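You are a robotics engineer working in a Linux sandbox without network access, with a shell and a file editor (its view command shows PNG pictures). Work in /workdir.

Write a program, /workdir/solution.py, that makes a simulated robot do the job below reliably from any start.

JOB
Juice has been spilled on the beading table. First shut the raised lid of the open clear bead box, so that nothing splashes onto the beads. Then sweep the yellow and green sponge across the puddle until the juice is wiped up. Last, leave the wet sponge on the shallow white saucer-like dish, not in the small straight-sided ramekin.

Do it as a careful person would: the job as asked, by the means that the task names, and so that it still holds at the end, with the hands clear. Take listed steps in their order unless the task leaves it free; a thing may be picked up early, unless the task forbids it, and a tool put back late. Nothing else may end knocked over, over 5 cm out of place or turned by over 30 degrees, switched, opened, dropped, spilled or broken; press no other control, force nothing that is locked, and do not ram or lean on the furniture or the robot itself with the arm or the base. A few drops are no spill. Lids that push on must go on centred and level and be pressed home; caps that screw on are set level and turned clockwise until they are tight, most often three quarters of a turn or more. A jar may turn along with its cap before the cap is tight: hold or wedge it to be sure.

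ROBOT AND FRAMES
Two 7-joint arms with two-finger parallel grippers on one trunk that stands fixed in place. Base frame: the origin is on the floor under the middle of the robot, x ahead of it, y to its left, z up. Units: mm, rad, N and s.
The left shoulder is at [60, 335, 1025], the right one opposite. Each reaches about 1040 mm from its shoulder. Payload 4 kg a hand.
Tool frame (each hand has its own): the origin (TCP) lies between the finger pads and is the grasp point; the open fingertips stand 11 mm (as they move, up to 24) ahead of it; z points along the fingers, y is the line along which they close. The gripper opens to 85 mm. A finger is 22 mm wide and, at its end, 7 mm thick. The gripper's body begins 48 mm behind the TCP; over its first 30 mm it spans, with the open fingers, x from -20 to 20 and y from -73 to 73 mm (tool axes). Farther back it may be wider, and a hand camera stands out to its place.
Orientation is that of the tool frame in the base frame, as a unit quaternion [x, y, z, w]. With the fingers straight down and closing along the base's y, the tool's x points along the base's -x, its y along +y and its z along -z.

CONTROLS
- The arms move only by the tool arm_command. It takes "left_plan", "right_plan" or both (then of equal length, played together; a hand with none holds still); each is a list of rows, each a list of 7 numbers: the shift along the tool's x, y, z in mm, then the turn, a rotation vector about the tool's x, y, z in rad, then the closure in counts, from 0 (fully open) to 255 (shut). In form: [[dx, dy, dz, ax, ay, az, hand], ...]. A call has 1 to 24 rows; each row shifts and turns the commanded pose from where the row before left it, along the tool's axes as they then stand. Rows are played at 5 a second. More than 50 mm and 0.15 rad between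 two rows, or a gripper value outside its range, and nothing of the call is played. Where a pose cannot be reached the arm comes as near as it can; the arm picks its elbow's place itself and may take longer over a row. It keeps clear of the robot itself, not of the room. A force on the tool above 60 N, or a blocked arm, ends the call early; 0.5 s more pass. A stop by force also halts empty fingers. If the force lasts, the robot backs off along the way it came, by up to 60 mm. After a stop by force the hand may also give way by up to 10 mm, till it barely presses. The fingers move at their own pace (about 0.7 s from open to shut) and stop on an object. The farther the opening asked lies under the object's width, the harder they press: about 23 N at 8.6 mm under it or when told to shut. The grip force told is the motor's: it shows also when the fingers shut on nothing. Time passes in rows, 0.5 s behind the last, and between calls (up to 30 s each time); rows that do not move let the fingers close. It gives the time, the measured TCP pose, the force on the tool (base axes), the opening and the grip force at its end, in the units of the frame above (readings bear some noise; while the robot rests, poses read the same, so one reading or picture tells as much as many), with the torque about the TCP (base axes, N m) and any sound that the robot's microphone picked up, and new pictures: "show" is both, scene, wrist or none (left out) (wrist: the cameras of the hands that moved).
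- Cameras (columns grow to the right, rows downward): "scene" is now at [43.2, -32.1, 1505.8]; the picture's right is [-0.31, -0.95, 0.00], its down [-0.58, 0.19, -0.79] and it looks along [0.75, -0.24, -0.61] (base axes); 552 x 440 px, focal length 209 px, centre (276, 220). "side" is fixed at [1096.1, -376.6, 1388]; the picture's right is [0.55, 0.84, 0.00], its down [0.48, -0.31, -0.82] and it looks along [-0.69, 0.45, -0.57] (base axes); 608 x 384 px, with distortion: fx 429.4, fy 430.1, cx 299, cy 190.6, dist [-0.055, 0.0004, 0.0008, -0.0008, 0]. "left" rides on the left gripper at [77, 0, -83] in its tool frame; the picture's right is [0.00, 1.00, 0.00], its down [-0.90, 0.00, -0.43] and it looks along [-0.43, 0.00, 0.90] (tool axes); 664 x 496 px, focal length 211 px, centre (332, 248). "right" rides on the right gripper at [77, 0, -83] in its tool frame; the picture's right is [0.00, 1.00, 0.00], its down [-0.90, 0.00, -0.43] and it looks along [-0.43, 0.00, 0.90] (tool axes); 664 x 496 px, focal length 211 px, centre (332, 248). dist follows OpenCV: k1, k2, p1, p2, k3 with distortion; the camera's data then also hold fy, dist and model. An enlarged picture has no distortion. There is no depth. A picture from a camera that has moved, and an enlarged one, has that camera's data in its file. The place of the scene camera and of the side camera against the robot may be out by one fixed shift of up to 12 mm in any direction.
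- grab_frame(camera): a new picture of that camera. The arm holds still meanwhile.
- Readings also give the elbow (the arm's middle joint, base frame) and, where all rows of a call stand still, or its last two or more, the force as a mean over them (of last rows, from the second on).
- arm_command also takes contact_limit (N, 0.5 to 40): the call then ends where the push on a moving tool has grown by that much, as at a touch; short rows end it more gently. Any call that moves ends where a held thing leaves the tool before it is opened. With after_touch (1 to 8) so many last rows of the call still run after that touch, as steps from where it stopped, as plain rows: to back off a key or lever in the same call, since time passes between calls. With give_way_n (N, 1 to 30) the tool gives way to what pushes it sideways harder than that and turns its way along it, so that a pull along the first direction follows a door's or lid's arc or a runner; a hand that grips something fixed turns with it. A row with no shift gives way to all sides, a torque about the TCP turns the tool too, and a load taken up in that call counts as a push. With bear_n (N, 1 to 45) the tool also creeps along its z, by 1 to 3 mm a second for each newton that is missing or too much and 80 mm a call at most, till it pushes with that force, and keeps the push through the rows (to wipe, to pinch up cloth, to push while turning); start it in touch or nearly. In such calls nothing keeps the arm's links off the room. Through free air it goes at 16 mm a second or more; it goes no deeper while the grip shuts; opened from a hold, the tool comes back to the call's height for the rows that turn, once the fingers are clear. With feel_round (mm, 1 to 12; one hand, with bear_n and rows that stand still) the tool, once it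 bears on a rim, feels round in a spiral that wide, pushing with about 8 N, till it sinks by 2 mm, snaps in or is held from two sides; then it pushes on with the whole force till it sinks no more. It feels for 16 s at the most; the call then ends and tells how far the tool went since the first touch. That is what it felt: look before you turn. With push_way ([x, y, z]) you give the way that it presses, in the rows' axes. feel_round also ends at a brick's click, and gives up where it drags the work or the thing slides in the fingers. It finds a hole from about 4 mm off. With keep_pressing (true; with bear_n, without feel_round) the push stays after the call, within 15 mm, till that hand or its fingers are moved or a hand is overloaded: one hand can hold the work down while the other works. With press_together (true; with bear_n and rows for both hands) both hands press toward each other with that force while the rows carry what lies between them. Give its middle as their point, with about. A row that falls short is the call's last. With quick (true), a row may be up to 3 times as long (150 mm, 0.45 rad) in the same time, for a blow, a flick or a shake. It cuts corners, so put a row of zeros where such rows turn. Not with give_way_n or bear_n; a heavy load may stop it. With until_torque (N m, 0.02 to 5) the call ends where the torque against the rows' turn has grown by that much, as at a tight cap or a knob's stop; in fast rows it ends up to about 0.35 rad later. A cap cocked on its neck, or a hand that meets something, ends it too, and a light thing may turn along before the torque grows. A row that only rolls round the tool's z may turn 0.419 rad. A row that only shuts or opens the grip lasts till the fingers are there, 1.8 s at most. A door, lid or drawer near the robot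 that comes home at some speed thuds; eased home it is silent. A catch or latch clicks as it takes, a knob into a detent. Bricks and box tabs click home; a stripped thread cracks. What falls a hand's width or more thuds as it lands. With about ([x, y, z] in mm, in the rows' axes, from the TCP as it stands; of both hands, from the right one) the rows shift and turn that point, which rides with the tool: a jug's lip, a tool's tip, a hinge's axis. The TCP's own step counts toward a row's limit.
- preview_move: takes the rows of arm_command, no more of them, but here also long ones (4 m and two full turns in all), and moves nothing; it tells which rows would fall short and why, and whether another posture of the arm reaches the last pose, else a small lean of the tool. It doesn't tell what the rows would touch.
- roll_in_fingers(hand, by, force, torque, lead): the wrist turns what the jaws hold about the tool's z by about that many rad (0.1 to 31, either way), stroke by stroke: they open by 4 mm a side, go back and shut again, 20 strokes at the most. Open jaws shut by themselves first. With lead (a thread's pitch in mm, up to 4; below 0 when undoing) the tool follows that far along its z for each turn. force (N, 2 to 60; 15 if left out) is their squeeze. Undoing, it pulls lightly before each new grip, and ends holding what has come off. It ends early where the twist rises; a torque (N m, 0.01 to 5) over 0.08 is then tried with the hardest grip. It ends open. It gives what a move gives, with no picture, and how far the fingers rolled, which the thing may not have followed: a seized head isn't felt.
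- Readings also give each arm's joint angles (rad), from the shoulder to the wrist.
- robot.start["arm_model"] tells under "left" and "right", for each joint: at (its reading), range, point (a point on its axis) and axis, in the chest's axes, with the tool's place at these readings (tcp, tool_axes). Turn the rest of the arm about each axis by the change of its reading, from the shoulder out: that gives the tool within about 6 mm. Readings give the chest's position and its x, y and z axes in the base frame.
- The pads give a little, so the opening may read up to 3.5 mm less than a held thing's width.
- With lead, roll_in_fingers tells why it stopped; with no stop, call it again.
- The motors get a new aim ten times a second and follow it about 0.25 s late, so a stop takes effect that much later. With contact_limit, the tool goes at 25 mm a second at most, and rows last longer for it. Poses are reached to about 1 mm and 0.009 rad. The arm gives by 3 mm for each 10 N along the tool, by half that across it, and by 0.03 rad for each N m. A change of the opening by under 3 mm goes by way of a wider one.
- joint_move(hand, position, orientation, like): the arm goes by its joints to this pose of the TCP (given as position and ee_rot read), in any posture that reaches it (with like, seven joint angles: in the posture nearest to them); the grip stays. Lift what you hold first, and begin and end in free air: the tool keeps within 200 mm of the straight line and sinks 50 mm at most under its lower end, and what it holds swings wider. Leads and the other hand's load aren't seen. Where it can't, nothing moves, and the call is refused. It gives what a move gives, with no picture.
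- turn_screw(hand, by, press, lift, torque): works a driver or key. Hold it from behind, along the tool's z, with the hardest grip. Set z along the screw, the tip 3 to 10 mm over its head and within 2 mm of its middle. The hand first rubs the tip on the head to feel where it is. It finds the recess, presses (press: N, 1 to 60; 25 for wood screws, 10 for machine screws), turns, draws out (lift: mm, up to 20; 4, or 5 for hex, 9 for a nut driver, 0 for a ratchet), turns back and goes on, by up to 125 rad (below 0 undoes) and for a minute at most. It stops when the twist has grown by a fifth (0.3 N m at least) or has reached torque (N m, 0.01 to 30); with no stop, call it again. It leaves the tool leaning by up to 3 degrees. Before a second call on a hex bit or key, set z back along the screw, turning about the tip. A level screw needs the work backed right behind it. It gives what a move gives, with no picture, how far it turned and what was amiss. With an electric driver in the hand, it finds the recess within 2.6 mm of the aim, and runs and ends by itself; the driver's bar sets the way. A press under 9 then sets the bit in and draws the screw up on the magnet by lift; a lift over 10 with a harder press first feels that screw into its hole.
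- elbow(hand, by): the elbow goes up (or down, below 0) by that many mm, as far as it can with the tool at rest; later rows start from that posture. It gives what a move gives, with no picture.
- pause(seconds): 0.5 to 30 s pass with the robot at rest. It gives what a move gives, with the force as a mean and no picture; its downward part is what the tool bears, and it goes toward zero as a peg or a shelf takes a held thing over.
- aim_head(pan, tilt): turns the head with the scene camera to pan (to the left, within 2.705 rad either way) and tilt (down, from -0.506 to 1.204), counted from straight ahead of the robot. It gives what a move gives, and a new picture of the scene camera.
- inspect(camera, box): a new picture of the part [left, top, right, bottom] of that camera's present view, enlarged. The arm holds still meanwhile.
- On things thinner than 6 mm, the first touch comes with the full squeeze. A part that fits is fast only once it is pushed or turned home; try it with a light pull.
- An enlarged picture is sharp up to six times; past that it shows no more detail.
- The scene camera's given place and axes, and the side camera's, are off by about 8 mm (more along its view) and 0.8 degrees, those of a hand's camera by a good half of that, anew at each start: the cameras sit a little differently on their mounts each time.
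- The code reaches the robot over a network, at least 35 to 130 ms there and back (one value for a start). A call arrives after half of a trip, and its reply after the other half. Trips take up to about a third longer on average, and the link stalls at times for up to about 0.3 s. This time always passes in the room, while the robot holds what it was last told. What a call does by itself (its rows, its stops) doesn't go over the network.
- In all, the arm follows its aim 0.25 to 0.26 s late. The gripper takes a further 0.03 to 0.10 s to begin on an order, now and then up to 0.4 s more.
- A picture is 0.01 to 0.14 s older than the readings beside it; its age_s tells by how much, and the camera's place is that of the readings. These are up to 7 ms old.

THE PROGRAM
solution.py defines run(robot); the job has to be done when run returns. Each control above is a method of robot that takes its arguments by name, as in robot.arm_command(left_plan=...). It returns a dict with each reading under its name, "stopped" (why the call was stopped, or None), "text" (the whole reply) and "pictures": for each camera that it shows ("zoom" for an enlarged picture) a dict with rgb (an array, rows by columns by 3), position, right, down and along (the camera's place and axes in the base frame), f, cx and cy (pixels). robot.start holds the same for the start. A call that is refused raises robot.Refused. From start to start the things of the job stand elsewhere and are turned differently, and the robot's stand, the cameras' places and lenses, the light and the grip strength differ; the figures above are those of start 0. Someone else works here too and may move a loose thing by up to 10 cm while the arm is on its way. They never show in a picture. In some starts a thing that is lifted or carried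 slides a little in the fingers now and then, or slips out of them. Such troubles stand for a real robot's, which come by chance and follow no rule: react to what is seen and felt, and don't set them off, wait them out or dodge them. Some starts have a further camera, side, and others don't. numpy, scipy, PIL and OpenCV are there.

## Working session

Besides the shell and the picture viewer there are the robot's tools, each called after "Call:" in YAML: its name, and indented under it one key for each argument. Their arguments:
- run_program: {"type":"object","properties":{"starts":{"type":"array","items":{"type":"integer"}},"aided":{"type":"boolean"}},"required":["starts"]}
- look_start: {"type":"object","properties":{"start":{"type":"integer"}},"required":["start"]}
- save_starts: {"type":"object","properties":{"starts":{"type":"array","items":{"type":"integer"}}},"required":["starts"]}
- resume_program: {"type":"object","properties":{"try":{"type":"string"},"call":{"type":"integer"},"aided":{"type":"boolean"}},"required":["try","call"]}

Start 0 reads:
time_s: 0.0
left_position: [416.0, 195.4, 1136.6]
left_ee_rot: [0.0, 1.0, -0.001, 0.001]
left_force: [0.6, -0.3, 0.0]
left_wrist_torque: [-0.02, -0.02, -0.01]
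left_gripper_width: 85.2
left_gripper_force: 0.1
left_joint angles: [0.0, 0.185, -0.45, 1.382, 0.079, 1.59, 2.7]
left_elbow: [132.3, 334.3, 1438.0]
right_position: [419.7, -187.9, 1137.9]
right_ee_rot: [0.0, 1.0, 0.0, 0.0]
right_force: [0.1, 0.5, -0.2]
right_wrist_torque: [0.01, -0.01, 0.01]
right_gripper_width: 85.3
right_gripper_force: 0.0
right_joint angles: [-0.229, 0.253, -0.812, 1.353, 0.183, 1.611, 2.583]
right_elbow: [156.1, -361.0, 1433.5]
chest position: [-0.2, -0.2, 1024.9]
chest axes: [[1.0, -0.0002, 0.0], [0.0002, 1.0, 0.0], [0.0, 0.0, 1.0]]
head pan, tilt: [-0.312, 0.658]
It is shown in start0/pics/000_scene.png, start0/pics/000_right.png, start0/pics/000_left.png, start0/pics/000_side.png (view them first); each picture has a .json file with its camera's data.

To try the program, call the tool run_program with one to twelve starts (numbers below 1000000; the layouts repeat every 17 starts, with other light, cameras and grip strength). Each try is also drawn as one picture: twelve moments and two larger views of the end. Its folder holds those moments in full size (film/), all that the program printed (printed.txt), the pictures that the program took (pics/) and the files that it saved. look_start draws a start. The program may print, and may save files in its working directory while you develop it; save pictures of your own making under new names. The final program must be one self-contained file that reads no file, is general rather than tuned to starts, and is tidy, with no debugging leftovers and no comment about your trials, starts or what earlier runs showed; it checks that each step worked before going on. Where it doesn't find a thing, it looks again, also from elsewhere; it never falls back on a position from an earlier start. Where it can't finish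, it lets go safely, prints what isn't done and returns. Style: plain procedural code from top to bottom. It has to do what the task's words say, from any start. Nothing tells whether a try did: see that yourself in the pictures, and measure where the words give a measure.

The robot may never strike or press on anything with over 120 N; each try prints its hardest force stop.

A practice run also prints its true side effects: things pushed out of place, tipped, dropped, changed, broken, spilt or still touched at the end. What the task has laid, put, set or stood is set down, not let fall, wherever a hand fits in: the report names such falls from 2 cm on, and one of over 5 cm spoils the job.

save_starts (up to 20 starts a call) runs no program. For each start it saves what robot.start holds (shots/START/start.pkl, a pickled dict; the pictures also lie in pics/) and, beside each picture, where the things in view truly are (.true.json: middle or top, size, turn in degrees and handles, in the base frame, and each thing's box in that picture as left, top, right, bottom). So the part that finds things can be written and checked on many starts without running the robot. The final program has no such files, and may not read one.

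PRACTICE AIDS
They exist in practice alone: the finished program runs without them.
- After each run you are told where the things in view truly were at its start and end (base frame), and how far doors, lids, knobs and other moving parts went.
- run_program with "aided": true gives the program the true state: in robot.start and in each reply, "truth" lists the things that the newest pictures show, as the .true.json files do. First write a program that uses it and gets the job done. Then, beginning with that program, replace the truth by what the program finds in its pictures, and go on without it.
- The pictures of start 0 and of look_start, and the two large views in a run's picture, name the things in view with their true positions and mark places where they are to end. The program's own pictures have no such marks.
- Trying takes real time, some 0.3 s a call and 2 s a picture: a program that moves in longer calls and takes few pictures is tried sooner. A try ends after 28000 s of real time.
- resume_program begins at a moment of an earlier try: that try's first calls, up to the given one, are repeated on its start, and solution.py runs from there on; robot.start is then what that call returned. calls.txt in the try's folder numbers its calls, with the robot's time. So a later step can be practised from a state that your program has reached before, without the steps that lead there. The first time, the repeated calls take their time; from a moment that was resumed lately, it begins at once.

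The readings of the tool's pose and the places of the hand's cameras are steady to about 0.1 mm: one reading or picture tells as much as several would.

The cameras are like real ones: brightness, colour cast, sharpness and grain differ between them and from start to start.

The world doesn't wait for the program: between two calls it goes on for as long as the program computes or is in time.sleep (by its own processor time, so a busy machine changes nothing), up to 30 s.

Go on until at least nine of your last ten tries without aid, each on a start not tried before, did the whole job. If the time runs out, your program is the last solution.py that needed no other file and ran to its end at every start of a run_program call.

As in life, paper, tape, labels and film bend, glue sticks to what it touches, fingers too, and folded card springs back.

```bash
cd /workdir; ls -laR . | head -50; cat start0/pics/*.json; nproc; free -g; python3 -c "import cv2, scipy, numpy; print(cv2.__version__, scipy.__version__, numpy.__version__)"; pip list 2>/dev/null
```

```text
.:
total 16
drwxr-xr-x  4 agent agent 4096 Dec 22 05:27 .
drwxr-xr-x 22 root  root  4096 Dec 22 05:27 ..
drwxr-xr-x  2 agent agent 4096 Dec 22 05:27 pics
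drwxr-xr-x  3 agent agent 4096 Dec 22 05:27 start0

./pics:
total 8
drwxr-xr-x 2 agent agent 4096 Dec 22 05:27 .
drwxr-xr-x 4 agent agent 4096 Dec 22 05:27 ..

./start0:
total 12
drwxr-xr-x 3 agent agent 4096 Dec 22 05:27 .
drwxr-xr-x 4 agent agent 4096 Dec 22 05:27 ..
drwxr-xr-x 2 agent agent 4096 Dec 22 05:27 pics

./start0/pics:
total 1528
drwxr-xr-x 2 agent agent   4096 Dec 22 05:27 .
drwxr-xr-x 3 agent agent   4096 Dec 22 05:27 ..
-rw-r--r-- 1 agent agent    195 Jan  1  1970 000_left.json
-rw-r--r-- 1 agent agent 435958 Jan  1  1970 000_left.png
-rw-r--r-- 1 agent agent    196 Jan  1  1970 000_right.json
-rw-r--r-- 1 agent agent 408443 Jan  1  1970 000_right.png
-rw-r--r-- 1 agent agent    194 Jan  1  1970 000_scene.json
-rw-r--r-- 1 agent agent 367392 Jan  1  1970 000_scene.png
-rw-r--r-- 1 agent agent    273 Jan  1  1970 000_side.json
-rw-r--r-- 1 agent agent 321440 Jan  1  1970 000_side.png
{"position": [339.4, 195.8, 1219.4], "right": [0.0022, 1.0, -0.0031], "down": [0.9016, -0.0006, 0.4327], "along": [0.4327, -0.0037, -0.9016], "f": 211.1, "cx": 332.0, "cy": 248.0, "age_s": 0.038}{"position": [342.5, -187.6, 1221.2], "right": [0.0025, 1.0, -0.0021], "down": [0.9023, -0.0014, 0.4312], "along": [0.4312, -0.0029, -0.9023], "f": 211.1, "cx": 332.0, "cy": 248.0, "age_s": 0.044}{"position": [43.2, -32.1, 1505.8], "right": [-0.308, -0.9514, 0.0], "down": [-0.582, 0.1884, -0.7911], "along": [0.7526, -0.2436, -0.6117], "f": 208.6, "cx": 276.0, "cy": 220.0, "age_s": 0.026}{"position": [1096.1, -376.6, 1388.0], "right": [0.5462, 0.8376, 0.0], "down": [0.4814, -0.314, -0.8183], "along": [-0.6855, 0.447, -0.5748], "f": 429.4, "cx": 299.0, "cy": 190.6, "fy": 430.1, "dist": [-0.055, 0.0004, 0.0008, -0.0008, 0], "model": "radial", "age_s": 0.031}2
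               total        used        free      shared  buff/cache   available
Mem:               3           0           3           0           0           3
Swap:              0           0           0
4.12.0 1.16.1 2.3.5
```

View /workdir/start0/pics/000_scene.png

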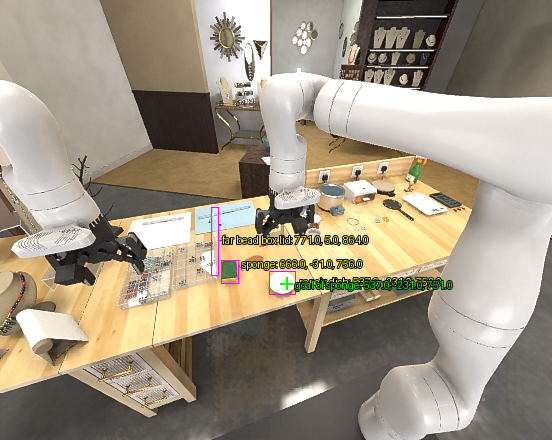

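View /workdir/start0/pics/000_right.png

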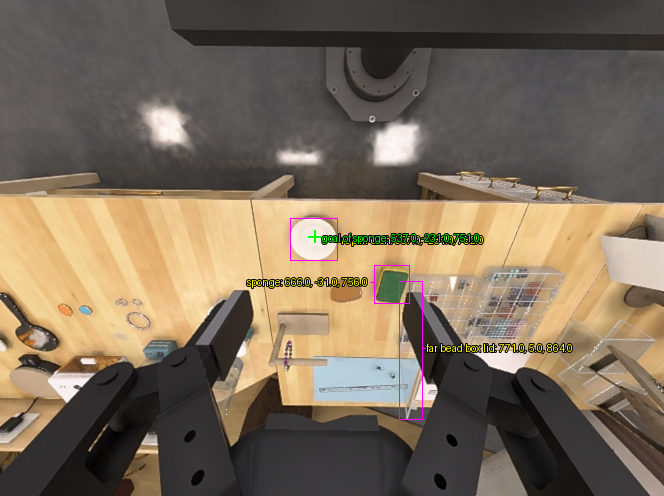

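View /workdir/start0/pics/000_left.png

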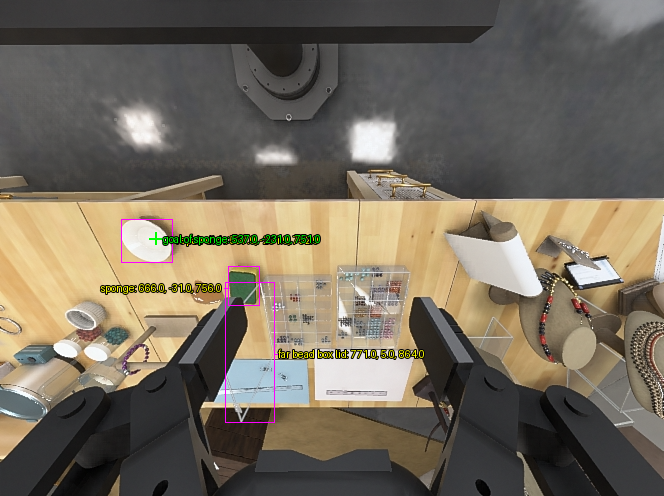

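View /workdir/start0/pics/000_side.png

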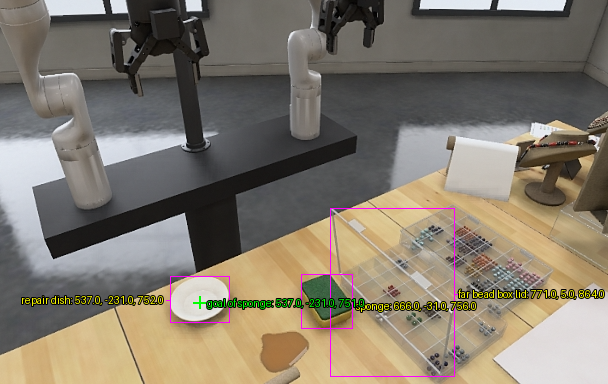

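Call:
save_starts:
  starts: [0,1,2,3,4,5,6,7,8,9,10,11,12,13,14,15,16]

```text
shots/0: start.pkl, pics/000_scene.true.json, pics/000_right.true.json, pics/000_left.true.json, pics/000_side.true.json
shots/1: start.pkl, pics/000_scene.true.json, pics/000_right.true.json, pics/000_left.true.json, pics/000_side.true.json
shots/2: start.pkl, pics/000_scene.true.json, pics/000_right.true.json, pics/000_left.true.json, pics/000_side.true.json
shots/3: start.pkl, pics/000_scene.true.json, pics/000_right.true.json, pics/000_left.true.json, pics/000_side.true.json
shots/4: start.pkl, pics/000_scene.true.json, pics/000_right.true.json, pics/000_left.true.json, pics/000_side.true.json
shots/5: start.pkl, pics/000_scene.true.json, pics/000_right.true.json, pics/000_left.true.json, pics/000_side.true.json
shots/6: start.pkl, pics/000_scene.true.json, pics/000_right.true.json, pics/000_left.true.json, pics/000_side.true.json
shots/7: start.pkl, pics/000_scene.true.json, pics/000_right.true.json, pics/000_left.true.json, pics/000_side.true.json
shots/8: start.pkl, pics/000_scene.true.json, pics/000_right.true.json, pics/000_left.true.json, pics/000_side.true.json
shots/9: start.pkl, pics/000_scene.true.json, pics/000_right.true.json, pics/000_left.true.json, pics/000_side.true.json
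shots/10: start.pkl, pics/000_scene.true.json, pics/000_right.true.json, pics/000_left.true.json, pics/000_side.true.json
shots/11: start.pkl, pics/000_scene.true.json, pics/000_right.true.json, pics/000_left.true.json, pics/000_side.true.json
shots/12: start.pkl, pics/000_scene.true.json, pics/000_right.true.json, pics/000_left.true.json, pics/000_side.true.json
shots/13: start.pkl, pics/000_scene.true.json, pics/000_right.true.json, pics/000_left.true.json, pics/000_side.true.json
shots/14: start.pkl, pics/000_scene.true.json, pics/000_right.true.json, pics/000_left.true.json, pics/000_side.true.json
shots/15: start.pkl, pics/000_scene.true.json, pics/000_right.true.json, pics/000_left.true.json, pics/000_side.true.json
shots/16: start.pkl, pics/000_scene.true.json, pics/000_right.true.json, pics/000_left.true.json, pics/000_side.true.json
```

```bash
cd /workdir; ls shots/0 shots/0/pics; for f in shots/0/pics/*.true.json; do echo $f; cat $f; echo; done; python3 -c "
import pickle
s=pickle.load(open('shots/0/start.pkl','rb'))
for k,v in s.items():
    if k!='pictures': print(k,v)
for k,v in s['pictures'].items(): print(k,{a:(b if a!='rgb' else b.shape) for a,b in v.items()})
"
```

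```text
shots/0:
pics
start.pkl

shots/0/pics:
000_left.json
000_left.png
000_left.true.json
000_right.json
000_right.png
000_right.true.json
000_scene.json
000_scene.png
000_scene.true.json
000_side.json
000_side.png
000_side.true.json
shots/0/pics/000_left.true.json
{"time_s": 0.0, "things": [{"name": "far bead box lid", "centre": [771.0, 5.0, 864.0], "handles": [[701.0, -8.0, 951.0]], "moves": "turns", "axis": [1.0, 0.0, 0.0], "pivot": [771.0, 22.0, 777.0], "now": 100.0, "shut_open": [0.0, 115.0], "box": [225, 282, 274, 422]}, {"name": "sponge", "centre": [666.0, -31.0, 756.0], "corners": [[714.0, -7.0, 743.0], [626.0, 5.0, 757.0], [618.0, -55.0, 743.0], [706.0, -67.0, 743.0]], "top_z": 772.0, "box": [228, 266, 259, 305]}, {"name": "repair dish", "centre": [537.0, -231.0, 752.0], "size": [110.0, 110.0, 24.0], "yaw": 115.0, "tilt": 0, "foot_top_z": [740.0, 764.0], "box": [121, 219, 172, 262]}]}
shots/0/pics/000_right.true.json
{"time_s": 0.0, "things": [{"name": "far bead box lid", "centre": [771.0, 5.0, 864.0], "handles": [[701.0, -8.0, 951.0]], "moves": "turns", "axis": [1.0, 0.0, 0.0], "pivot": [771.0, 22.0, 777.0], "now": 100.0, "shut_open": [0.0, 115.0], "box": [399, 281, 422, 419]}, {"name": "sponge", "centre": [666.0, -31.0, 756.0], "corners": [[714.0, -7.0, 743.0], [626.0, 5.0, 757.0], [618.0, -55.0, 743.0], [706.0, -67.0, 743.0]], "top_z": 772.0, "box": [374, 265, 409, 303]}, {"name": "repair dish", "centre": [537.0, -231.0, 752.0], "size": [110.0, 110.0, 24.0], "yaw": 115.0, "tilt": 0, "foot_top_z": [740.0, 764.0], "box": [290, 218, 337, 260]}]}
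shots/0/pics/000_scene.true.json
{"time_s": 0.0, "things": [{"name": "far bead box lid", "centre": [771.0, 5.0, 864.0], "handles": [[701.0, -8.0, 951.0]], "moves": "turns", "axis": [1.0, 0.0, 0.0], "pivot": [771.0, 22.0, 777.0], "now": 100.0, "shut_open": [0.0, 115.0], "box": [211, 207, 218, 275]}, {"name": "sponge", "centre": [666.0, -31.0, 756.0], "corners": [[714.0, -7.0, 743.0], [626.0, 5.0, 757.0], [618.0, -55.0, 743.0], [706.0, -67.0, 743.0]], "top_z": 772.0, "box": [221, 260, 238, 283]}, {"name": "repair dish", "centre": [537.0, -231.0, 752.0], "size": [110.0, 110.0, 24.0], "yaw": 115.0, "tilt": 0, "foot_top_z": [740.0, 764.0], "box": [269, 271, 295, 294]}]}
shots/0/pics/000_side.true.json
{"time_s": 0.0, "things": [{"name": "far bead box lid", "centre": [771.0, 5.0, 864.0], "handles": [[701.0, -8.0, 951.0]], "moves": "turns", "axis": [1.0, 0.0, 0.0], "pivot": [771.0, 22.0, 777.0], "now": 100.0, "shut_open": [0.0, 115.0], "box": [330, 208, 454, 376]}, {"name": "sponge", "centre": [666.0, -31.0, 756.0], "corners": [[714.0, -7.0, 743.0], [626.0, 5.0, 757.0], [618.0, -55.0, 743.0], [706.0, -67.0, 743.0]], "top_z": 772.0, "box": [301, 274, 352, 328]}, {"name": "repair dish", "centre": [537.0, -231.0, 752.0], "size": [110.0, 110.0, 24.0], "yaw": 115.0, "tilt": 0, "foot_top_z": [740.0, 764.0], "box": [170, 276, 229, 322]}]}
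stopped None
text time_s: 0.0
left_position: [416.0, 195.4, 1136.6]
left_ee_rot: [0.0, 1.0, -0.001, 0.001]
left_force: [0.6, -0.3, 0.0]
left_wrist_torque: [-0.02, -0.02, -0.01]
left_gripper_width: 85.2
left_gripper_force: 0.1
left_joint angles: [0.0, 0.185, -0.45, 1.382, 0.079, 1.59, 2.7]
left_elbow: [132.3, 334.3, 1438.0]
right_position: [419.7, -187.9, 1137.9]
right_ee_rot: [0.0, 1.0, 0.0, 0.0]
right_force: [0.1, 0.5, -0.2]
right_wrist_torque: [0.01, -0.01, 0.01]
right_gripper_width: 85.3
right_gripper_force: 0.0
right_joint angles: [-0.229, 0.253, -0.812, 1.353, 0.183, 1.611, 2.583]
right_elbow: [156.1, -361.0, 1433.5]
chest position: [-0.2, -0.2, 1024.9]
chest axes: [[1.0, -0.0002, 0.0], [0.0002, 1.0, 0.0], [0.0, 0.0, 1.0]]
head pan, tilt: [-0.312, 0.658]
time_s 0.0
left_position [416.0, 195.4, 1136.6]
left_ee_rot [0.0, 1.0, -0.001, 0.001]
left_force [0.6, -0.3, 0.0]
left_wrist_torque [-0.02, -0.02, -0.01]
left_gripper_width 85.2
left_gripper_force 0.1
left_joint angles [0.0, 0.185, -0.45, 1.382, 0.079, 1.59, 2.7]
left_elbow [132.3, 334.3, 1438.0]
right_position [419.7, -187.9, 1137.9]
right_ee_rot [0.0, 1.0, 0.0, 0.0]
right_force [0.1, 0.5, -0.2]
right_wrist_torque [0.01, -0.01, 0.01]
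right_gripper_width 85.3
right_gripper_force 0.0
right_joint angles [-0.229, 0.253, -0.812, 1.353, 0.183, 1.611, 2.583]
right_elbow [156.1, -361.0, 1433.5]
chest position [-0.2, -0.2, 1024.9]
chest axes [[1.0, -0.0002, 0.0], [0.0002, 1.0, 0.0], [0.0, 0.0, 1.0]]
head pan, tilt [-0.312, 0.658]
arm_model {'left': {'at': [-0.0007, 0.18448, -0.45012, 1.38265, 0.07924, 1.59069, 2.70072], 'range': [[-3.05433, 3.05433], [-2.19911, 2.19911], [-3.05433, 3.05433], [0.03491, 2.53073], [-3.05433, 3.05433], [-2.04204, 2.04204], [-3.05433, 3.05433]], 'point': [[60.0, 330.0, -128.4], [60.0, 335.4, 0.0], [98.6, 341.8, 206.8], [134.4, 336.1, 414.1], [320.2, 241.4, 419.1], [415.9, 196.0, 421.4], [416.0, 195.7, 254.0]], 'axis': [[0.0, 0.0, -1.0], [-0.0008, 1.0, 0.0], [0.1834, 0.0001, 0.983], [0.427, 0.9007, -0.0798], [0.9041, -0.4267, 0.0216], [0.4268, 0.9043, -0.0006], [0.0012, -0.0012, -1.0]], 'slides': [False, False, False, False, False, False, False], 'tcp': [416.2, 195.5, 111.9], 'tool_axes': [[-1.0, 0.0001, -0.0012], [0.0001, 1.0, -0.0012], [0.0012, -0.0012, -1.0]]}, 'right': {'at': [-0.22846, 0.2536, -0.81071, 1.35246, 0.18291, 1.61181, 2.58291], 'range': [[-3.05433, 3.05433], [-2.19911, 2.19911], [-3.05433, 3.05433], [0.03491, 2.53073], [-3.05433, 3.05433], [-2.04204, 2.04204], [-3.05433, 3.05433]], 'point': [[60.0, -330.0, -128.4], [58.8, -335.2, 0.0], [108.7, -353.4, 203.7], [156.8, -360.1, 408.5], [330.0, -244.4, 418.2], [419.7, -188.2, 422.5], [419.6, -188.0, 255.0]], 'axis': [[0.0, 0.0, 1.0], [0.2265, 0.974, 0.0], [-0.2443, 0.0568, -0.968], [-0.5274, 0.83, 0.1818], [-0.8474, -0.5295, -0.0409], [-0.5299, 0.8481, 0.0], [0.0, 0.0, 1.0]], 'slides': [False, False, False, False, False, False, False], 'tcp': [419.6, -188.0, 113.0], 'tool_axes': [[-1.0, 0.0002, 0.0], [0.0002, 1.0, 0.0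], [0.0, 0.0, -1.0]]}}
scene {'position': array([  43.2,  -32.1, 1505.8]), 'right': array([-0.308 , -0.9514,  0.    ]), 'down': array([-0.582 ,  0.1884, -0.7911]), 'along': array([ 0.7526, -0.2436, -0.6117]), 'f': 208.6, 'cx': 276.0, 'cy': 220.0, 'age_s': 0.026, 'rgb': (440, 552, 3)}
right {'position': array([ 342.5, -187.6, 1221.2]), 'right': array([ 0.0025,  1.    , -0.0021]), 'down': array([ 0.9023, -0.0014,  0.4312]), 'along': array([ 0.4312, -0.0029, -0.9023]), 'f': 211.1, 'cx': 332.0, 'cy': 248.0, 'age_s': 0.044, 'rgb': (496, 664, 3)}
left {'position': array([ 339.4,  195.8, 1219.4]), 'right': array([ 0.0022,  1.    , -0.0031]), 'down': array([ 9.016e-01, -6.000e-04,  4.327e-01]), 'along': array([ 0.4327, -0.0037, -0.9016]), 'f': 211.1, 'cx': 332.0, 'cy': 248.0, 'age_s': 0.038, 'rgb': (496, 664, 3)}
side {'position': array([1096.1, -376.6, 1388. ]), 'right': array([0.5462, 0.8376, 0.    ]), 'down': array([ 0.4814, -0.314 , -0.8183]), 'along': array([-0.6855,  0.447 , -0.5748]), 'f': 429.4, 'cx': 299.0, 'cy': 190.6, 'fy': 430.1, 'dist': array([-0.055 ,  0.0004,  0.0008, -0.0008,  0.    ]), 'model': 'radial', 'age_s': 0.031, 'rgb': (384, 608, 3)}
```

```bash
cd /workdir; python3 -c "
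import pickle,json,glob
for i in range(17):
    s=pickle.load(open(f'shots/{i}/start.pkl','rb'))
    th={}
    for f in glob.glob(f'shots/{i}/pics/*.true.json'):
        for t in json.load(open(f))['things']:
            t.pop('box'); th[t['name']]=t
    print(i,list(s['pictures']),s['left_position'],s['right_position'],s['text'].split('\n')[-1], s['pictures']['left']['f'],s['pictures']['right']['f'], s['text'].split('\n')[-3])
    for t in th.values(): print('   ',t)
"
python3 -c "
import pickle,numpy as np,cv2
for name,rng in (('a',range(0,6)),('b',range(6,12)),('c',range(12,17))):
    rows=[]
    for i in rng:
        s=pickle.load(open(f'/workdir/shots/{i}/start.pkl','rb'))
        r=np.hstack([s['pictures'][c]['rgb'][150:450] for c in ('right','left')]).copy()
        cv2.putText(r,str(i),(5,25),0,1,(255,0,0),2)
        rows.append(r)
    cv2.imwrite(f'/tmp/m_{name}.png',np.vstack(rows)[...,::-1])
"
```

```text
0 ['scene', 'right', 'left', 'side'] [416.0, 195.4, 1136.6] [419.7, -187.9, 1137.9] head pan, tilt: [-0.312, 0.658] 211.1 211.1 chest position: [-0.2, -0.2, 1024.9]
    {'name': 'far bead box lid', 'centre': [771.0, 5.0, 864.0], 'handles': [[701.0, -8.0, 951.0]], 'moves': 'turns', 'axis': [1.0, 0.0, 0.0], 'pivot': [771.0, 22.0, 777.0], 'now': 100.0, 'shut_open': [0.0, 115.0]}
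    {'name': 'sponge', 'centre': [666.0, -31.0, 756.0], 'corners': [[714.0, -7.0, 743.0], [626.0, 5.0, 757.0], [618.0, -55.0, 743.0], [706.0, -67.0, 743.0]], 'top_z': 772.0}
    {'name': 'repair dish', 'centre': [537.0, -231.0, 752.0], 'size': [110.0, 110.0, 24.0], 'yaw': 115.0, 'tilt': 0, 'foot_top_z': [740.0, 764.0]}
1 ['scene', 'right', 'left', 'side'] [414.5, 199.3, 1140.8] [350.7, -137.1, 1180.8] head pan, tilt: [-0.007, 0.81] 211.1 211.1 chest position: [0.2, -0.0, 1024.9]
    {'name': 'far bead box lid', 'centre': [821.0, 105.0, 864.0], 'handles': [[751.0, 92.0, 951.0]], 'moves': 'turns', 'axis': [1.0, 0.0, 0.0], 'pivot': [821.0, 122.0, 777.0], 'now': 100.0, 'shut_open': [0.0, 115.0]}
    {'name': 'sponge', 'centre': [626.0, 64.0, 756.0], 'corners': [[671.0, 93.0, 757.0], [616.0, 117.0, 743.0], [581.0, 34.0, 743.0], [636.0, 11.0, 743.0]], 'top_z': 772.0}
    {'name': 'repair dish', 'centre': [555.0, -132.0, 752.0], 'size': [110.0, 110.0, 24.0], 'yaw': 39.0, 'tilt': 0, 'foot_top_z': [740.0, 764.0]}
2 ['scene', 'right', 'left', 'side'] [399.2, 227.9, 1157.7] [348.6, -141.7, 1170.3] head pan, tilt: [-0.216, 0.771] 211.1 211.1 chest position: [-0.2, 0.1, 1024.7]
    {'name': 'far bead box lid', 'centre': [771.0, 55.0, 864.0], 'handles': [[701.0, 42.0, 951.0]], 'moves': 'turns', 'axis': [1.0, 0.0, 0.0], 'pivot': [771.0, 72.0, 777.0], 'now': 100.0, 'shut_open': [0.0, 115.0]}
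    {'name': 'sponge', 'centre': [495.0, -80.0, 756.0], 'corners': [[545.0, -101.0, 743.0], [496.0, -26.0, 757.0], [445.0, -59.0, 743.0], [494.0, -134.0, 743.0]], 'top_z': 772.0}
    {'name': 'repair dish', 'centre': [526.0, -210.0, 752.0], 'size': [110.0, 110.0, 24.0], 'yaw': -177.0, 'tilt': 0, 'foot_top_z': [740.0, 764.0]}
3 ['scene', 'right', 'left', 'side'] [329.8, 180.5, 1180.9] [359.8, -109.6, 1162.9] head pan, tilt: [-0.188, 0.827] 211.1 211.1 chest position: [-0.0, 0.1, 1024.7]
    {'name': 'far bead box lid', 'centre': [871.0, 55.0, 864.0], 'handles': [[801.0, 42.0, 951.0]], 'moves': 'turns', 'axis': [1.0, 0.0, 0.0], 'pivot': [871.0, 72.0, 777.0], 'now': 100.0, 'shut_open': [0.0, 115.0]}
    {'name': 'sponge', 'centre': [633.0, 68.0, 756.0], 'corners': [[684.0, 86.0, 743.0], [597.0, 108.0, 757.0], [582.0, 50.0, 743.0], [669.0, 28.0, 743.0]], 'top_z': 772.0}
    {'name': 'repair dish', 'centre': [678.0, -272.0, 752.0], 'size': [110.0, 110.0, 24.0], 'yaw': 105.0, 'tilt': 0, 'foot_top_z': [740.0, 764.0]}
4 ['scene', 'right', 'left', 'side'] [397.9, 230.6, 1128.0] [360.3, -108.0, 1147.4] head pan, tilt: [-0.12, 0.77] 211.1 211.1 chest position: [-0.0, -0.0, 1024.8]
    {'name': 'far bead box lid', 'centre': [771.0, 56.0, 864.0], 'handles': [[701.0, 42.0, 951.0]], 'moves': 'turns', 'axis': [1.0, 0.0, 0.0], 'pivot': [771.0, 72.0, 777.0], 'now': 100.0, 'shut_open': [0.0, 115.0]}
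    {'name': 'sponge', 'centre': [485.0, 67.0, 756.0], 'corners': [[524.0, 30.0, 743.0], [505.0, 117.0, 743.0], [446.0, 104.0, 743.0], [465.0, 17.0, 757.0]], 'top_z': 772.0}
    {'name': 'repair dish', 'centre': [628.0, -253.0, 752.0], 'size': [110.0, 110.0, 24.0], 'yaw': 37.0, 'tilt': 0, 'foot_top_z': [740.0, 764.0]}
5 ['scene', 'right', 'left', 'side'] [322.8, 193.2, 1190.1] [435.0, -149.7, 1098.2] head pan, tilt: [-0.136, 0.759] 211.1 211.1 chest position: [0.1, -0.1, 1024.7]
    {'name': 'far bead box lid', 'centre': [771.0, 105.0, 864.0], 'handles': [[701.0, 92.0, 951.0]], 'moves': 'turns', 'axis': [1.0, 0.0, 0.0], 'pivot': [771.0, 122.0, 777.0], 'now': 100.0, 'shut_open': [0.0, 115.0]}
    {'name': 'sponge', 'centre': [524.0, -60.0, 756.0], 'corners': [[567.0, -93.0, 743.0], [538.0, -8.0, 743.0], [481.0, -27.0, 743.0], [510.0, -112.0, 757.0]], 'top_z': 772.0}
    {'name': 'repair dish', 'centre': [647.0, -196.0, 752.0], 'size': [110.0, 110.0, 24.0], 'yaw': -166.0, 'tilt': 0, 'foot_top_z': [740.0, 764.0]}
6 ['scene', 'right', 'left', 'side'] [362.6, 100.6, 1169.6] [350.1, -137.3, 1170.5] head pan, tilt: [-0.255, 0.597] 211.1 211.1 chest position: [-0.0, 0.1, 1024.8]
    {'name': 'far bead box lid', 'centre': [871.0, 5.0, 864.0], 'handles': [[801.0, -8.0, 951.0]], 'moves': 'turns', 'axis': [1.0, 0.0, 0.0], 'pivot': [871.0, 22.0, 777.0], 'now': 100.0, 'shut_open': [0.0, 115.0]}
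    {'name': 'sponge', 'centre': [664.0, -62.0, 756.0], 'corners': [[718.0, -63.0, 743.0], [644.0, -12.0, 743.0], [610.0, -61.0, 743.0], [683.0, -112.0, 757.0]], 'top_z': 772.0}
    {'name': 'repair dish', 'centre': [798.0, -314.0, 752.0], 'size': [110.0, 110.0, 24.0], 'yaw': 80.0, 'tilt': 0, 'foot_top_z': [740.0, 764.0]}
7 ['scene', 'right', 'left', 'side'] [409.9, 208.5, 1147.0] [423.4, -179.1, 1108.9] head pan, tilt: [-0.063, 0.661] 211.1 211.1 chest position: [0.1, -0.0, 1024.8]
    {'name': 'far bead box lid', 'centre': [821.0, 55.0, 864.0], 'handles': [[751.0, 42.0, 951.0]], 'moves': 'turns', 'axis': [1.0, 0.0, 0.0], 'pivot': [821.0, 72.0, 777.0], 'now': 100.0, 'shut_open': [0.0, 115.0]}
    {'name': 'sponge', 'centre': [582.0, 13.0, 756.0], 'corners': [[624.0, -21.0, 743.0], [597.0, 65.0, 743.0], [540.0, 47.0, 757.0], [567.0, -39.0, 769.0]], 'top_z': 772.0}
    {'name': 'repair dish', 'centre': [720.0, -277.0, 752.0], 'size': [110.0, 110.0, 24.0], 'yaw': 87.0, 'tilt': 0, 'foot_top_z': [740.0, 764.0]}
8 ['scene', 'right', 'left', 'side'] [413.8, 200.4, 1136.0] [419.8, -187.9, 1135.8] head pan, tilt: [-0.286, 0.66] 211.1 211.1 chest position: [-0.0, -0.1, 1024.9]
    {'name': 'far bead box lid', 'centre': [821.0, 56.0, 864.0], 'handles': [[751.0, 42.0, 951.0]], 'moves': 'turns', 'axis': [1.0, 0.0, 0.0], 'pivot': [821.0, 72.0, 777.0], 'now': 100.0, 'shut_open': [0.0, 115.0]}
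    {'name': 'sponge', 'centre': [544.0, -160.0, 756.0], 'corners': [[583.0, -123.0, 769.0], [525.0, -110.0, 743.0], [505.0, -197.0, 743.0], [563.0, -210.0, 757.0]], 'top_z': 772.0}
    {'name': 'repair dish', 'centre': [754.0, -255.0, 752.0], 'size': [110.0, 110.0, 24.0], 'yaw': 90.0, 'tilt': 0, 'foot_top_z': [740.0, 764.0]}
9 ['scene', 'right', 'left', 'side'] [404.8, 218.0, 1166.3] [352.8, -130.8, 1184.3] head pan, tilt: [-0.056, 0.789] 211.1 211.1 chest position: [-0.1, -0.0, 1025.0]
    {'name': 'far bead box lid', 'centre': [821.0, 55.0, 864.0], 'handles': [[751.0, 42.0, 951.0]], 'moves': 'turns', 'axis': [1.0, 0.0, 0.0], 'pivot': [821.0, 72.0, 777.0], 'now': 100.0, 'shut_open': [0.0, 115.0]}
    {'name': 'sponge', 'centre': [562.0, -43.0, 756.0], 'corners': [[616.0, -45.0, 743.0], [543.0, 7.0, 743.0], [508.0, -41.0, 743.0], [581.0, -94.0, 757.0]], 'top_z': 772.0}
    {'name': 'repair dish', 'centre': [632.0, -234.0, 752.0], 'size': [110.0, 110.0, 24.0], 'yaw': -108.0, 'tilt': 0, 'foot_top_z': [740.0, 764.0]}Traceback (most recent call last):
  File "<string>", line 8, in <module>
    t.pop('box'); th[t['name']]=t
    ~~~~~^^^^^^^
KeyError: 'box'
```

View /tmp/m_a.png

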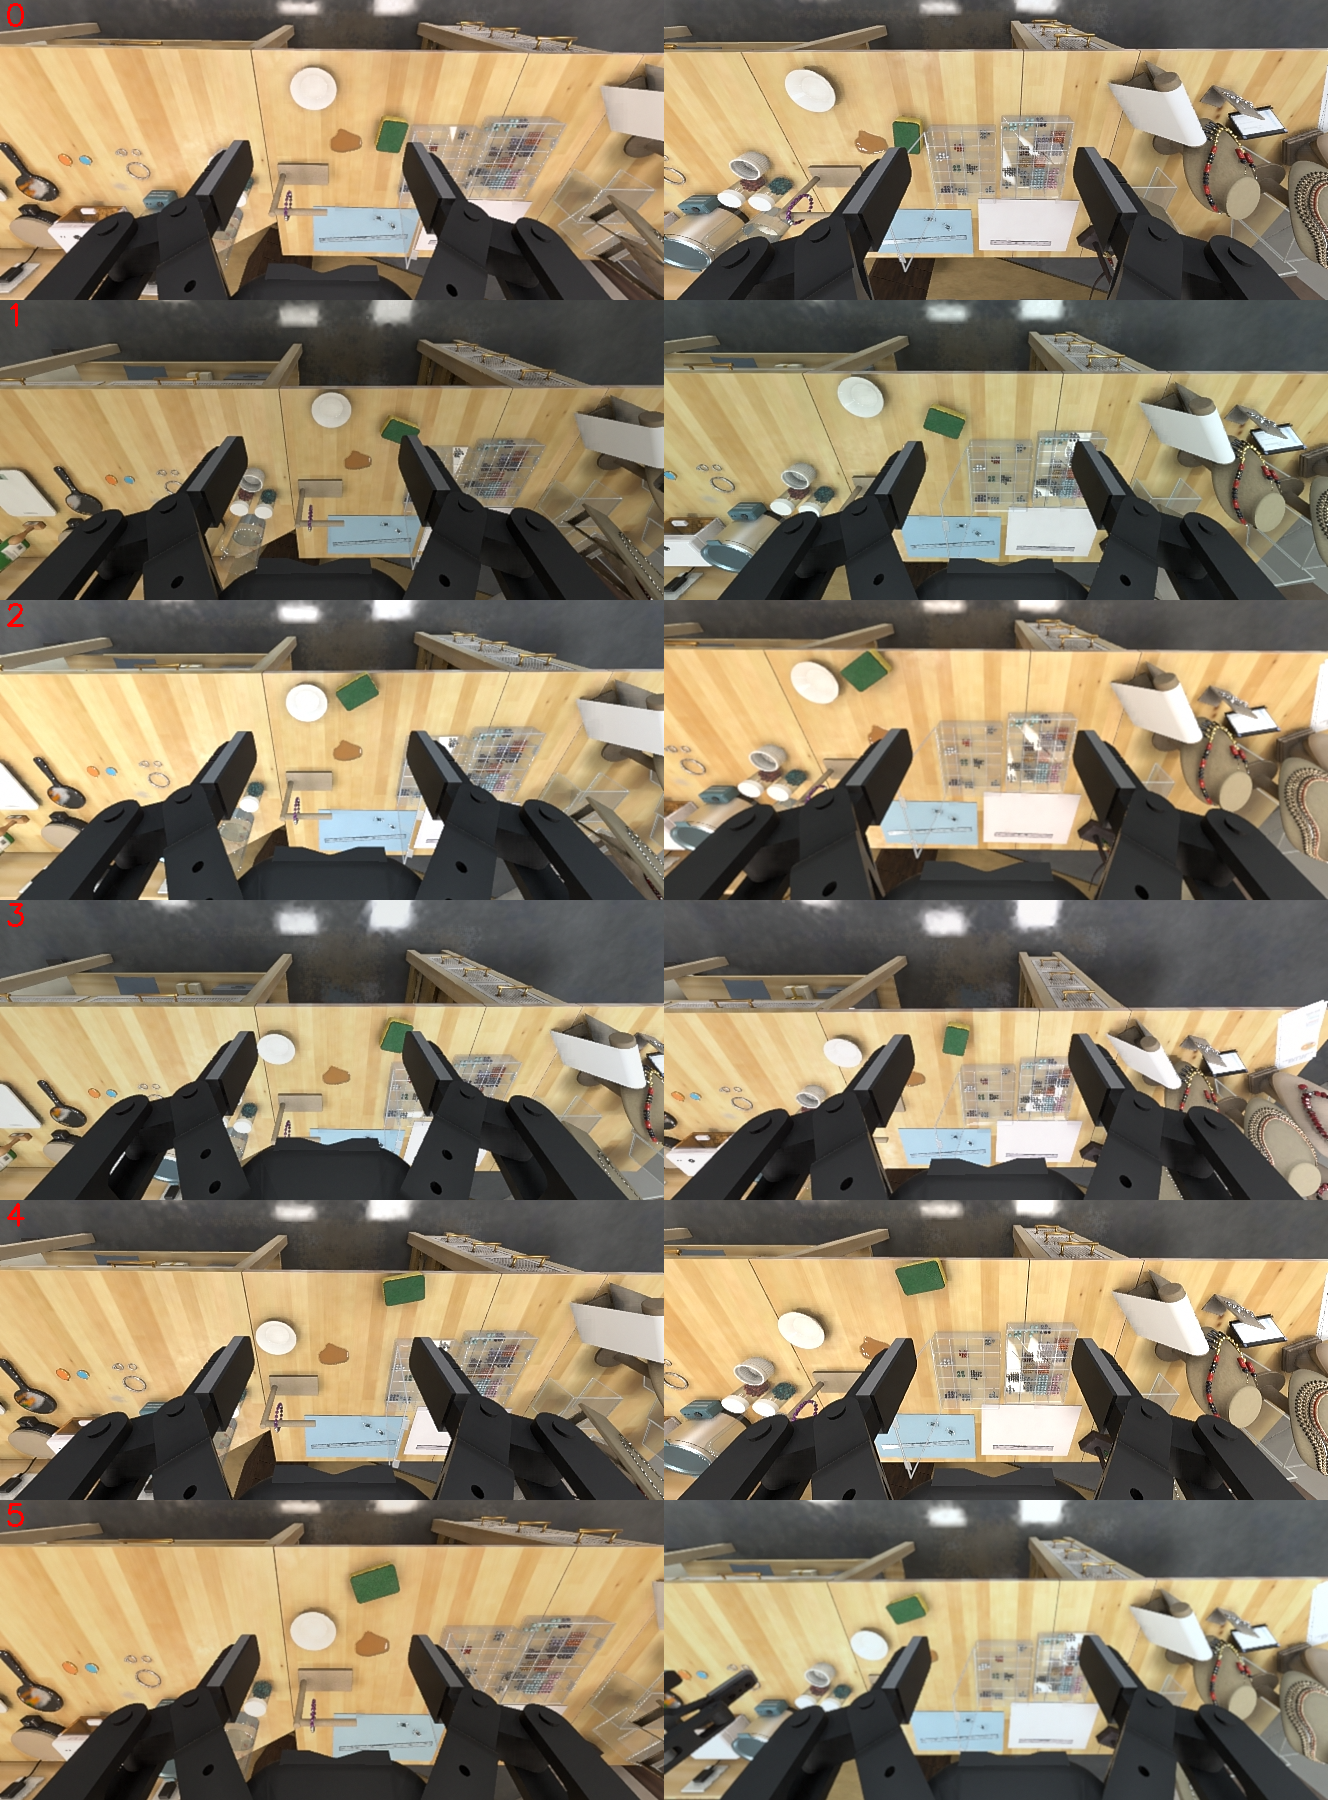

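```bash
cd /workdir; python3 -c "
import pickle,json,glob
for i in range(10,17):
    s=pickle.load(open(f'shots/{i}/start.pkl','rb'))
    th={}
    for f in glob.glob(f'shots/{i}/pics/*.true.json'):
        for t in json.load(open(f))['things']:
            t.pop('box',None); th[t['name']]=t
    print(i,list(s['pictures']),s['left_position'],s['right_position'],s['text'].split('\n')[-1], s['pictures']['left']['f'],s['pictures']['right']['f'], s['text'].split('\n')[-3])
    for t in th.values(): print('   ',t)
"
```

```text
10 ['scene', 'right', 'left', 'side'] [425.5, 174.8, 1088.9] [436.5, -144.3, 1089.9] head pan, tilt: [-0.072, 0.654] 211.1 211.1 chest position: [-0.2, 0.1, 1024.8]
    {'name': 'far bead box lid', 'centre': [821.0, 55.0, 864.0], 'handles': [[751.0, 42.0, 951.0]], 'moves': 'turns', 'axis': [1.0, 0.0, 0.0], 'pivot': [821.0, 72.0, 777.0], 'now': 100.0, 'shut_open': [0.0, 115.0]}
    {'name': 'sponge', 'centre': [547.0, 158.0, 756.0], 'corners': [[588.0, 123.0, 743.0], [563.0, 209.0, 757.0], [506.0, 193.0, 743.0], [531.0, 106.0, 743.0]], 'top_z': 772.0}
    {'name': 'repair dish', 'centre': [586.0, -217.0, 752.0], 'size': [110.0, 110.0, 24.0], 'yaw': -116.0, 'tilt': 0, 'foot_top_z': [740.0, 764.0]}
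    {'name': 'aqua bead', 'centre': [685.0, 312.0, 749.0], 'size': [10.0, 10.0, 10.0], 'yaw': 0.0, 'tilt': 60, 'foot_top_z': [741.0, 757.0]}
11 ['scene', 'right', 'left', 'side'] [420.9, 185.4, 1127.0] [360.3, -107.3, 1145.5] head pan, tilt: [0.262, 0.831] 211.1 211.1 chest position: [0.0, -0.1, 1024.7]
    {'name': 'far bead box lid', 'centre': [771.0, 105.0, 864.0], 'handles': [[701.0, 92.0, 951.0]], 'moves': 'turns', 'axis': [1.0, 0.0, 0.0], 'pivot': [771.0, 122.0, 777.0], 'now': 100.0, 'shut_open': [0.0, 115.0]}
    {'name': 'sponge', 'centre': [597.0, -26.0, 756.0], 'corners': [[628.0, -70.0, 743.0], [626.0, 19.0, 743.0], [566.0, 18.0, 743.0], [568.0, -71.0, 757.0]], 'top_z': 772.0}
    {'name': 'repair dish', 'centre': [693.0, -222.0, 752.0], 'size': [110.0, 110.0, 24.0], 'yaw': -79.0, 'tilt': 0, 'foot_top_z': [740.0, 764.0]}
12 ['scene', 'right', 'left', 'side'] [393.4, 238.2, 1102.5] [368.6, -75.1, 1169.6] head pan, tilt: [-0.077, 0.958] 211.1 211.1 chest position: [0.1, 0.1, 1024.8]
    {'name': 'far bead box lid', 'centre': [821.0, 105.0, 864.0], 'handles': [[751.0, 92.0, 951.0]], 'moves': 'turns', 'axis': [1.0, 0.0, 0.0], 'pivot': [821.0, 122.0, 777.0], 'now': 100.0, 'shut_open': [0.0, 115.0]}
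    {'name': 'sponge', 'centre': [631.0, 57.0, 756.0], 'corners': [[671.0, 21.0, 757.0], [649.0, 108.0, 769.0], [591.0, 93.0, 743.0], [613.0, 6.0, 743.0]], 'top_z': 772.0}
    {'name': 'repair dish', 'centre': [584.0, -203.0, 752.0], 'size': [110.0, 110.0, 24.0], 'yaw': -92.0, 'tilt': 0, 'foot_top_z': [740.0, 764.0]}
13 ['scene', 'right', 'left', 'side'] [429.4, 165.0, 1095.7] [422.9, -180.2, 1116.0] head pan, tilt: [0.03, 0.925] 211.1 211.1 chest position: [0.1, 0.0, 1024.9]
    {'name': 'far bead box lid', 'centre': [871.0, 5.0, 864.0], 'handles': [[801.0, -8.0, 951.0]], 'moves': 'turns', 'axis': [1.0, 0.0, 0.0], 'pivot': [871.0, 22.0, 777.0], 'now': 100.0, 'shut_open': [0.0, 115.0]}
    {'name': 'sponge', 'centre': [627.0, 17.0, 756.0], 'corners': [[674.0, 43.0, 743.0], [585.0, 51.0, 757.0], [580.0, -9.0, 743.0], [669.0, -17.0, 743.0]], 'top_z': 772.0}
    {'name': 'repair dish', 'centre': [651.0, -255.0, 752.0], 'size': [110.0, 110.0, 24.0], 'yaw': -155.0, 'tilt': 0, 'foot_top_z': [740.0, 764.0]}
14 ['scene', 'right', 'left', 'side'] [409.9, 208.0, 1118.9] [436.3, -144.7, 1089.5] head pan, tilt: [-0.309, 0.871] 211.1 211.1 chest position: [0.1, -0.2, 1024.7]
    {'name': 'far bead box lid', 'centre': [821.0, 55.0, 864.0], 'handles': [[751.0, 42.0, 951.0]], 'moves': 'turns', 'axis': [1.0, 0.0, 0.0], 'pivot': [821.0, 72.0, 777.0], 'now': 100.0, 'shut_open': [0.0, 115.0]}
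    {'name': 'sponge', 'centre': [587.0, -116.0, 756.0], 'corners': [[624.0, -155.0, 743.0], [609.0, -67.0, 743.0], [550.0, -77.0, 743.0], [565.0, -165.0, 757.0]], 'top_z': 772.0}
    {'name': 'repair dish', 'centre': [583.0, -269.0, 752.0], 'size': [110.0, 110.0, 24.0], 'yaw': 4.0, 'tilt': 0, 'foot_top_z': [740.0, 764.0]}
15 ['scene', 'right', 'left', 'side'] [477.1, 260.0, 1084.4] [440.9, -130.2, 1090.0] head pan, tilt: [0.258, 0.698] 211.1 211.1 chest position: [-0.1, -0.0, 1024.7]
    {'name': 'far bead box lid', 'centre': [871.0, 105.0, 864.0], 'handles': [[801.0, 92.0, 951.0]], 'moves': 'turns', 'axis': [1.0, 0.0, 0.0], 'pivot': [871.0, 122.0, 777.0], 'now': 100.0, 'shut_open': [0.0, 115.0]}
    {'name': 'sponge', 'centre': [643.0, 110.0, 756.0], 'corners': [[685.0, 143.0, 757.0], [628.0, 162.0, 743.0], [601.0, 76.0, 743.0], [658.0, 58.0, 743.0]], 'top_z': 772.0}
    {'name': 'repair dish', 'centre': [652.0, -215.0, 752.0], 'size': [110.0, 110.0, 24.0], 'yaw': 176.0, 'tilt': 0, 'foot_top_z': [740.0, 764.0]}
16 ['scene', 'right', 'left', 'side'] [467.3, 277.6, 1087.0] [430.0, -162.4, 1125.0] head pan, tilt: [-0.279, 0.84] 211.1 211.1 chest position: [-0.1, -0.1, 1024.6]
    {'name': 'far bead box lid', 'centre': [771.0, 55.0, 864.0], 'handles': [[701.0, 42.0, 951.0]], 'moves': 'turns', 'axis': [1.0, 0.0, 0.0], 'pivot': [771.0, 72.0, 777.0], 'now': 100.0, 'shut_open': [0.0, 115.0]}
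    {'name': 'sponge', 'centre': [719.0, 12.0, 756.0], 'corners': [[768.0, -11.0, 743.0], [759.0, 48.0, 743.0], [670.0, 35.0, 769.0], [679.0, -24.0, 743.0]], 'top_z': 772.0}
    {'name': 'repair dish', 'centre': [501.0, -220.0, 752.0], 'size': [110.0, 110.0, 24.0], 'yaw': 175.0, 'tilt': 0, 'foot_top_z': [740.0, 764.0]}
    {'name': 'near bead box lid', 'centre': [743.0, 348.0, 778.0], 'handles': [[673.0, 437.0, 776.0]], 'moves': 'turns', 'axis': [1.0, 0.0, 0.0], 'pivot': [743.0, 260.0, 777.0], 'now': -0.0, 'shut_open': [0.0, 115.0]}
    {'name': 'short bracelet bar', 'centre': [552.0, 602.0, 803.0], 'size': [180.0, 59.0, 126.0], 'yaw': -142.0, 'tilt': 0, 'foot_top_z': [740.0, 867.0]}
    {'name': 'bracelet price sign', 'centre': [562.0, 598.0, 804.0], 'size': [163.0, 93.0, 127.0], 'yaw': -142.0, 'tilt': 0, 'foot_top_z': [740.0, 867.0]}
    {'name': 'near bead box', 'centre': [743.0, 347.0, 758.0], 'size': [175.0, 262.0, 36.0], 'yaw': -90.0, 'tilt': 0, 'foot_top_z': [740.0, 776.0]}
```

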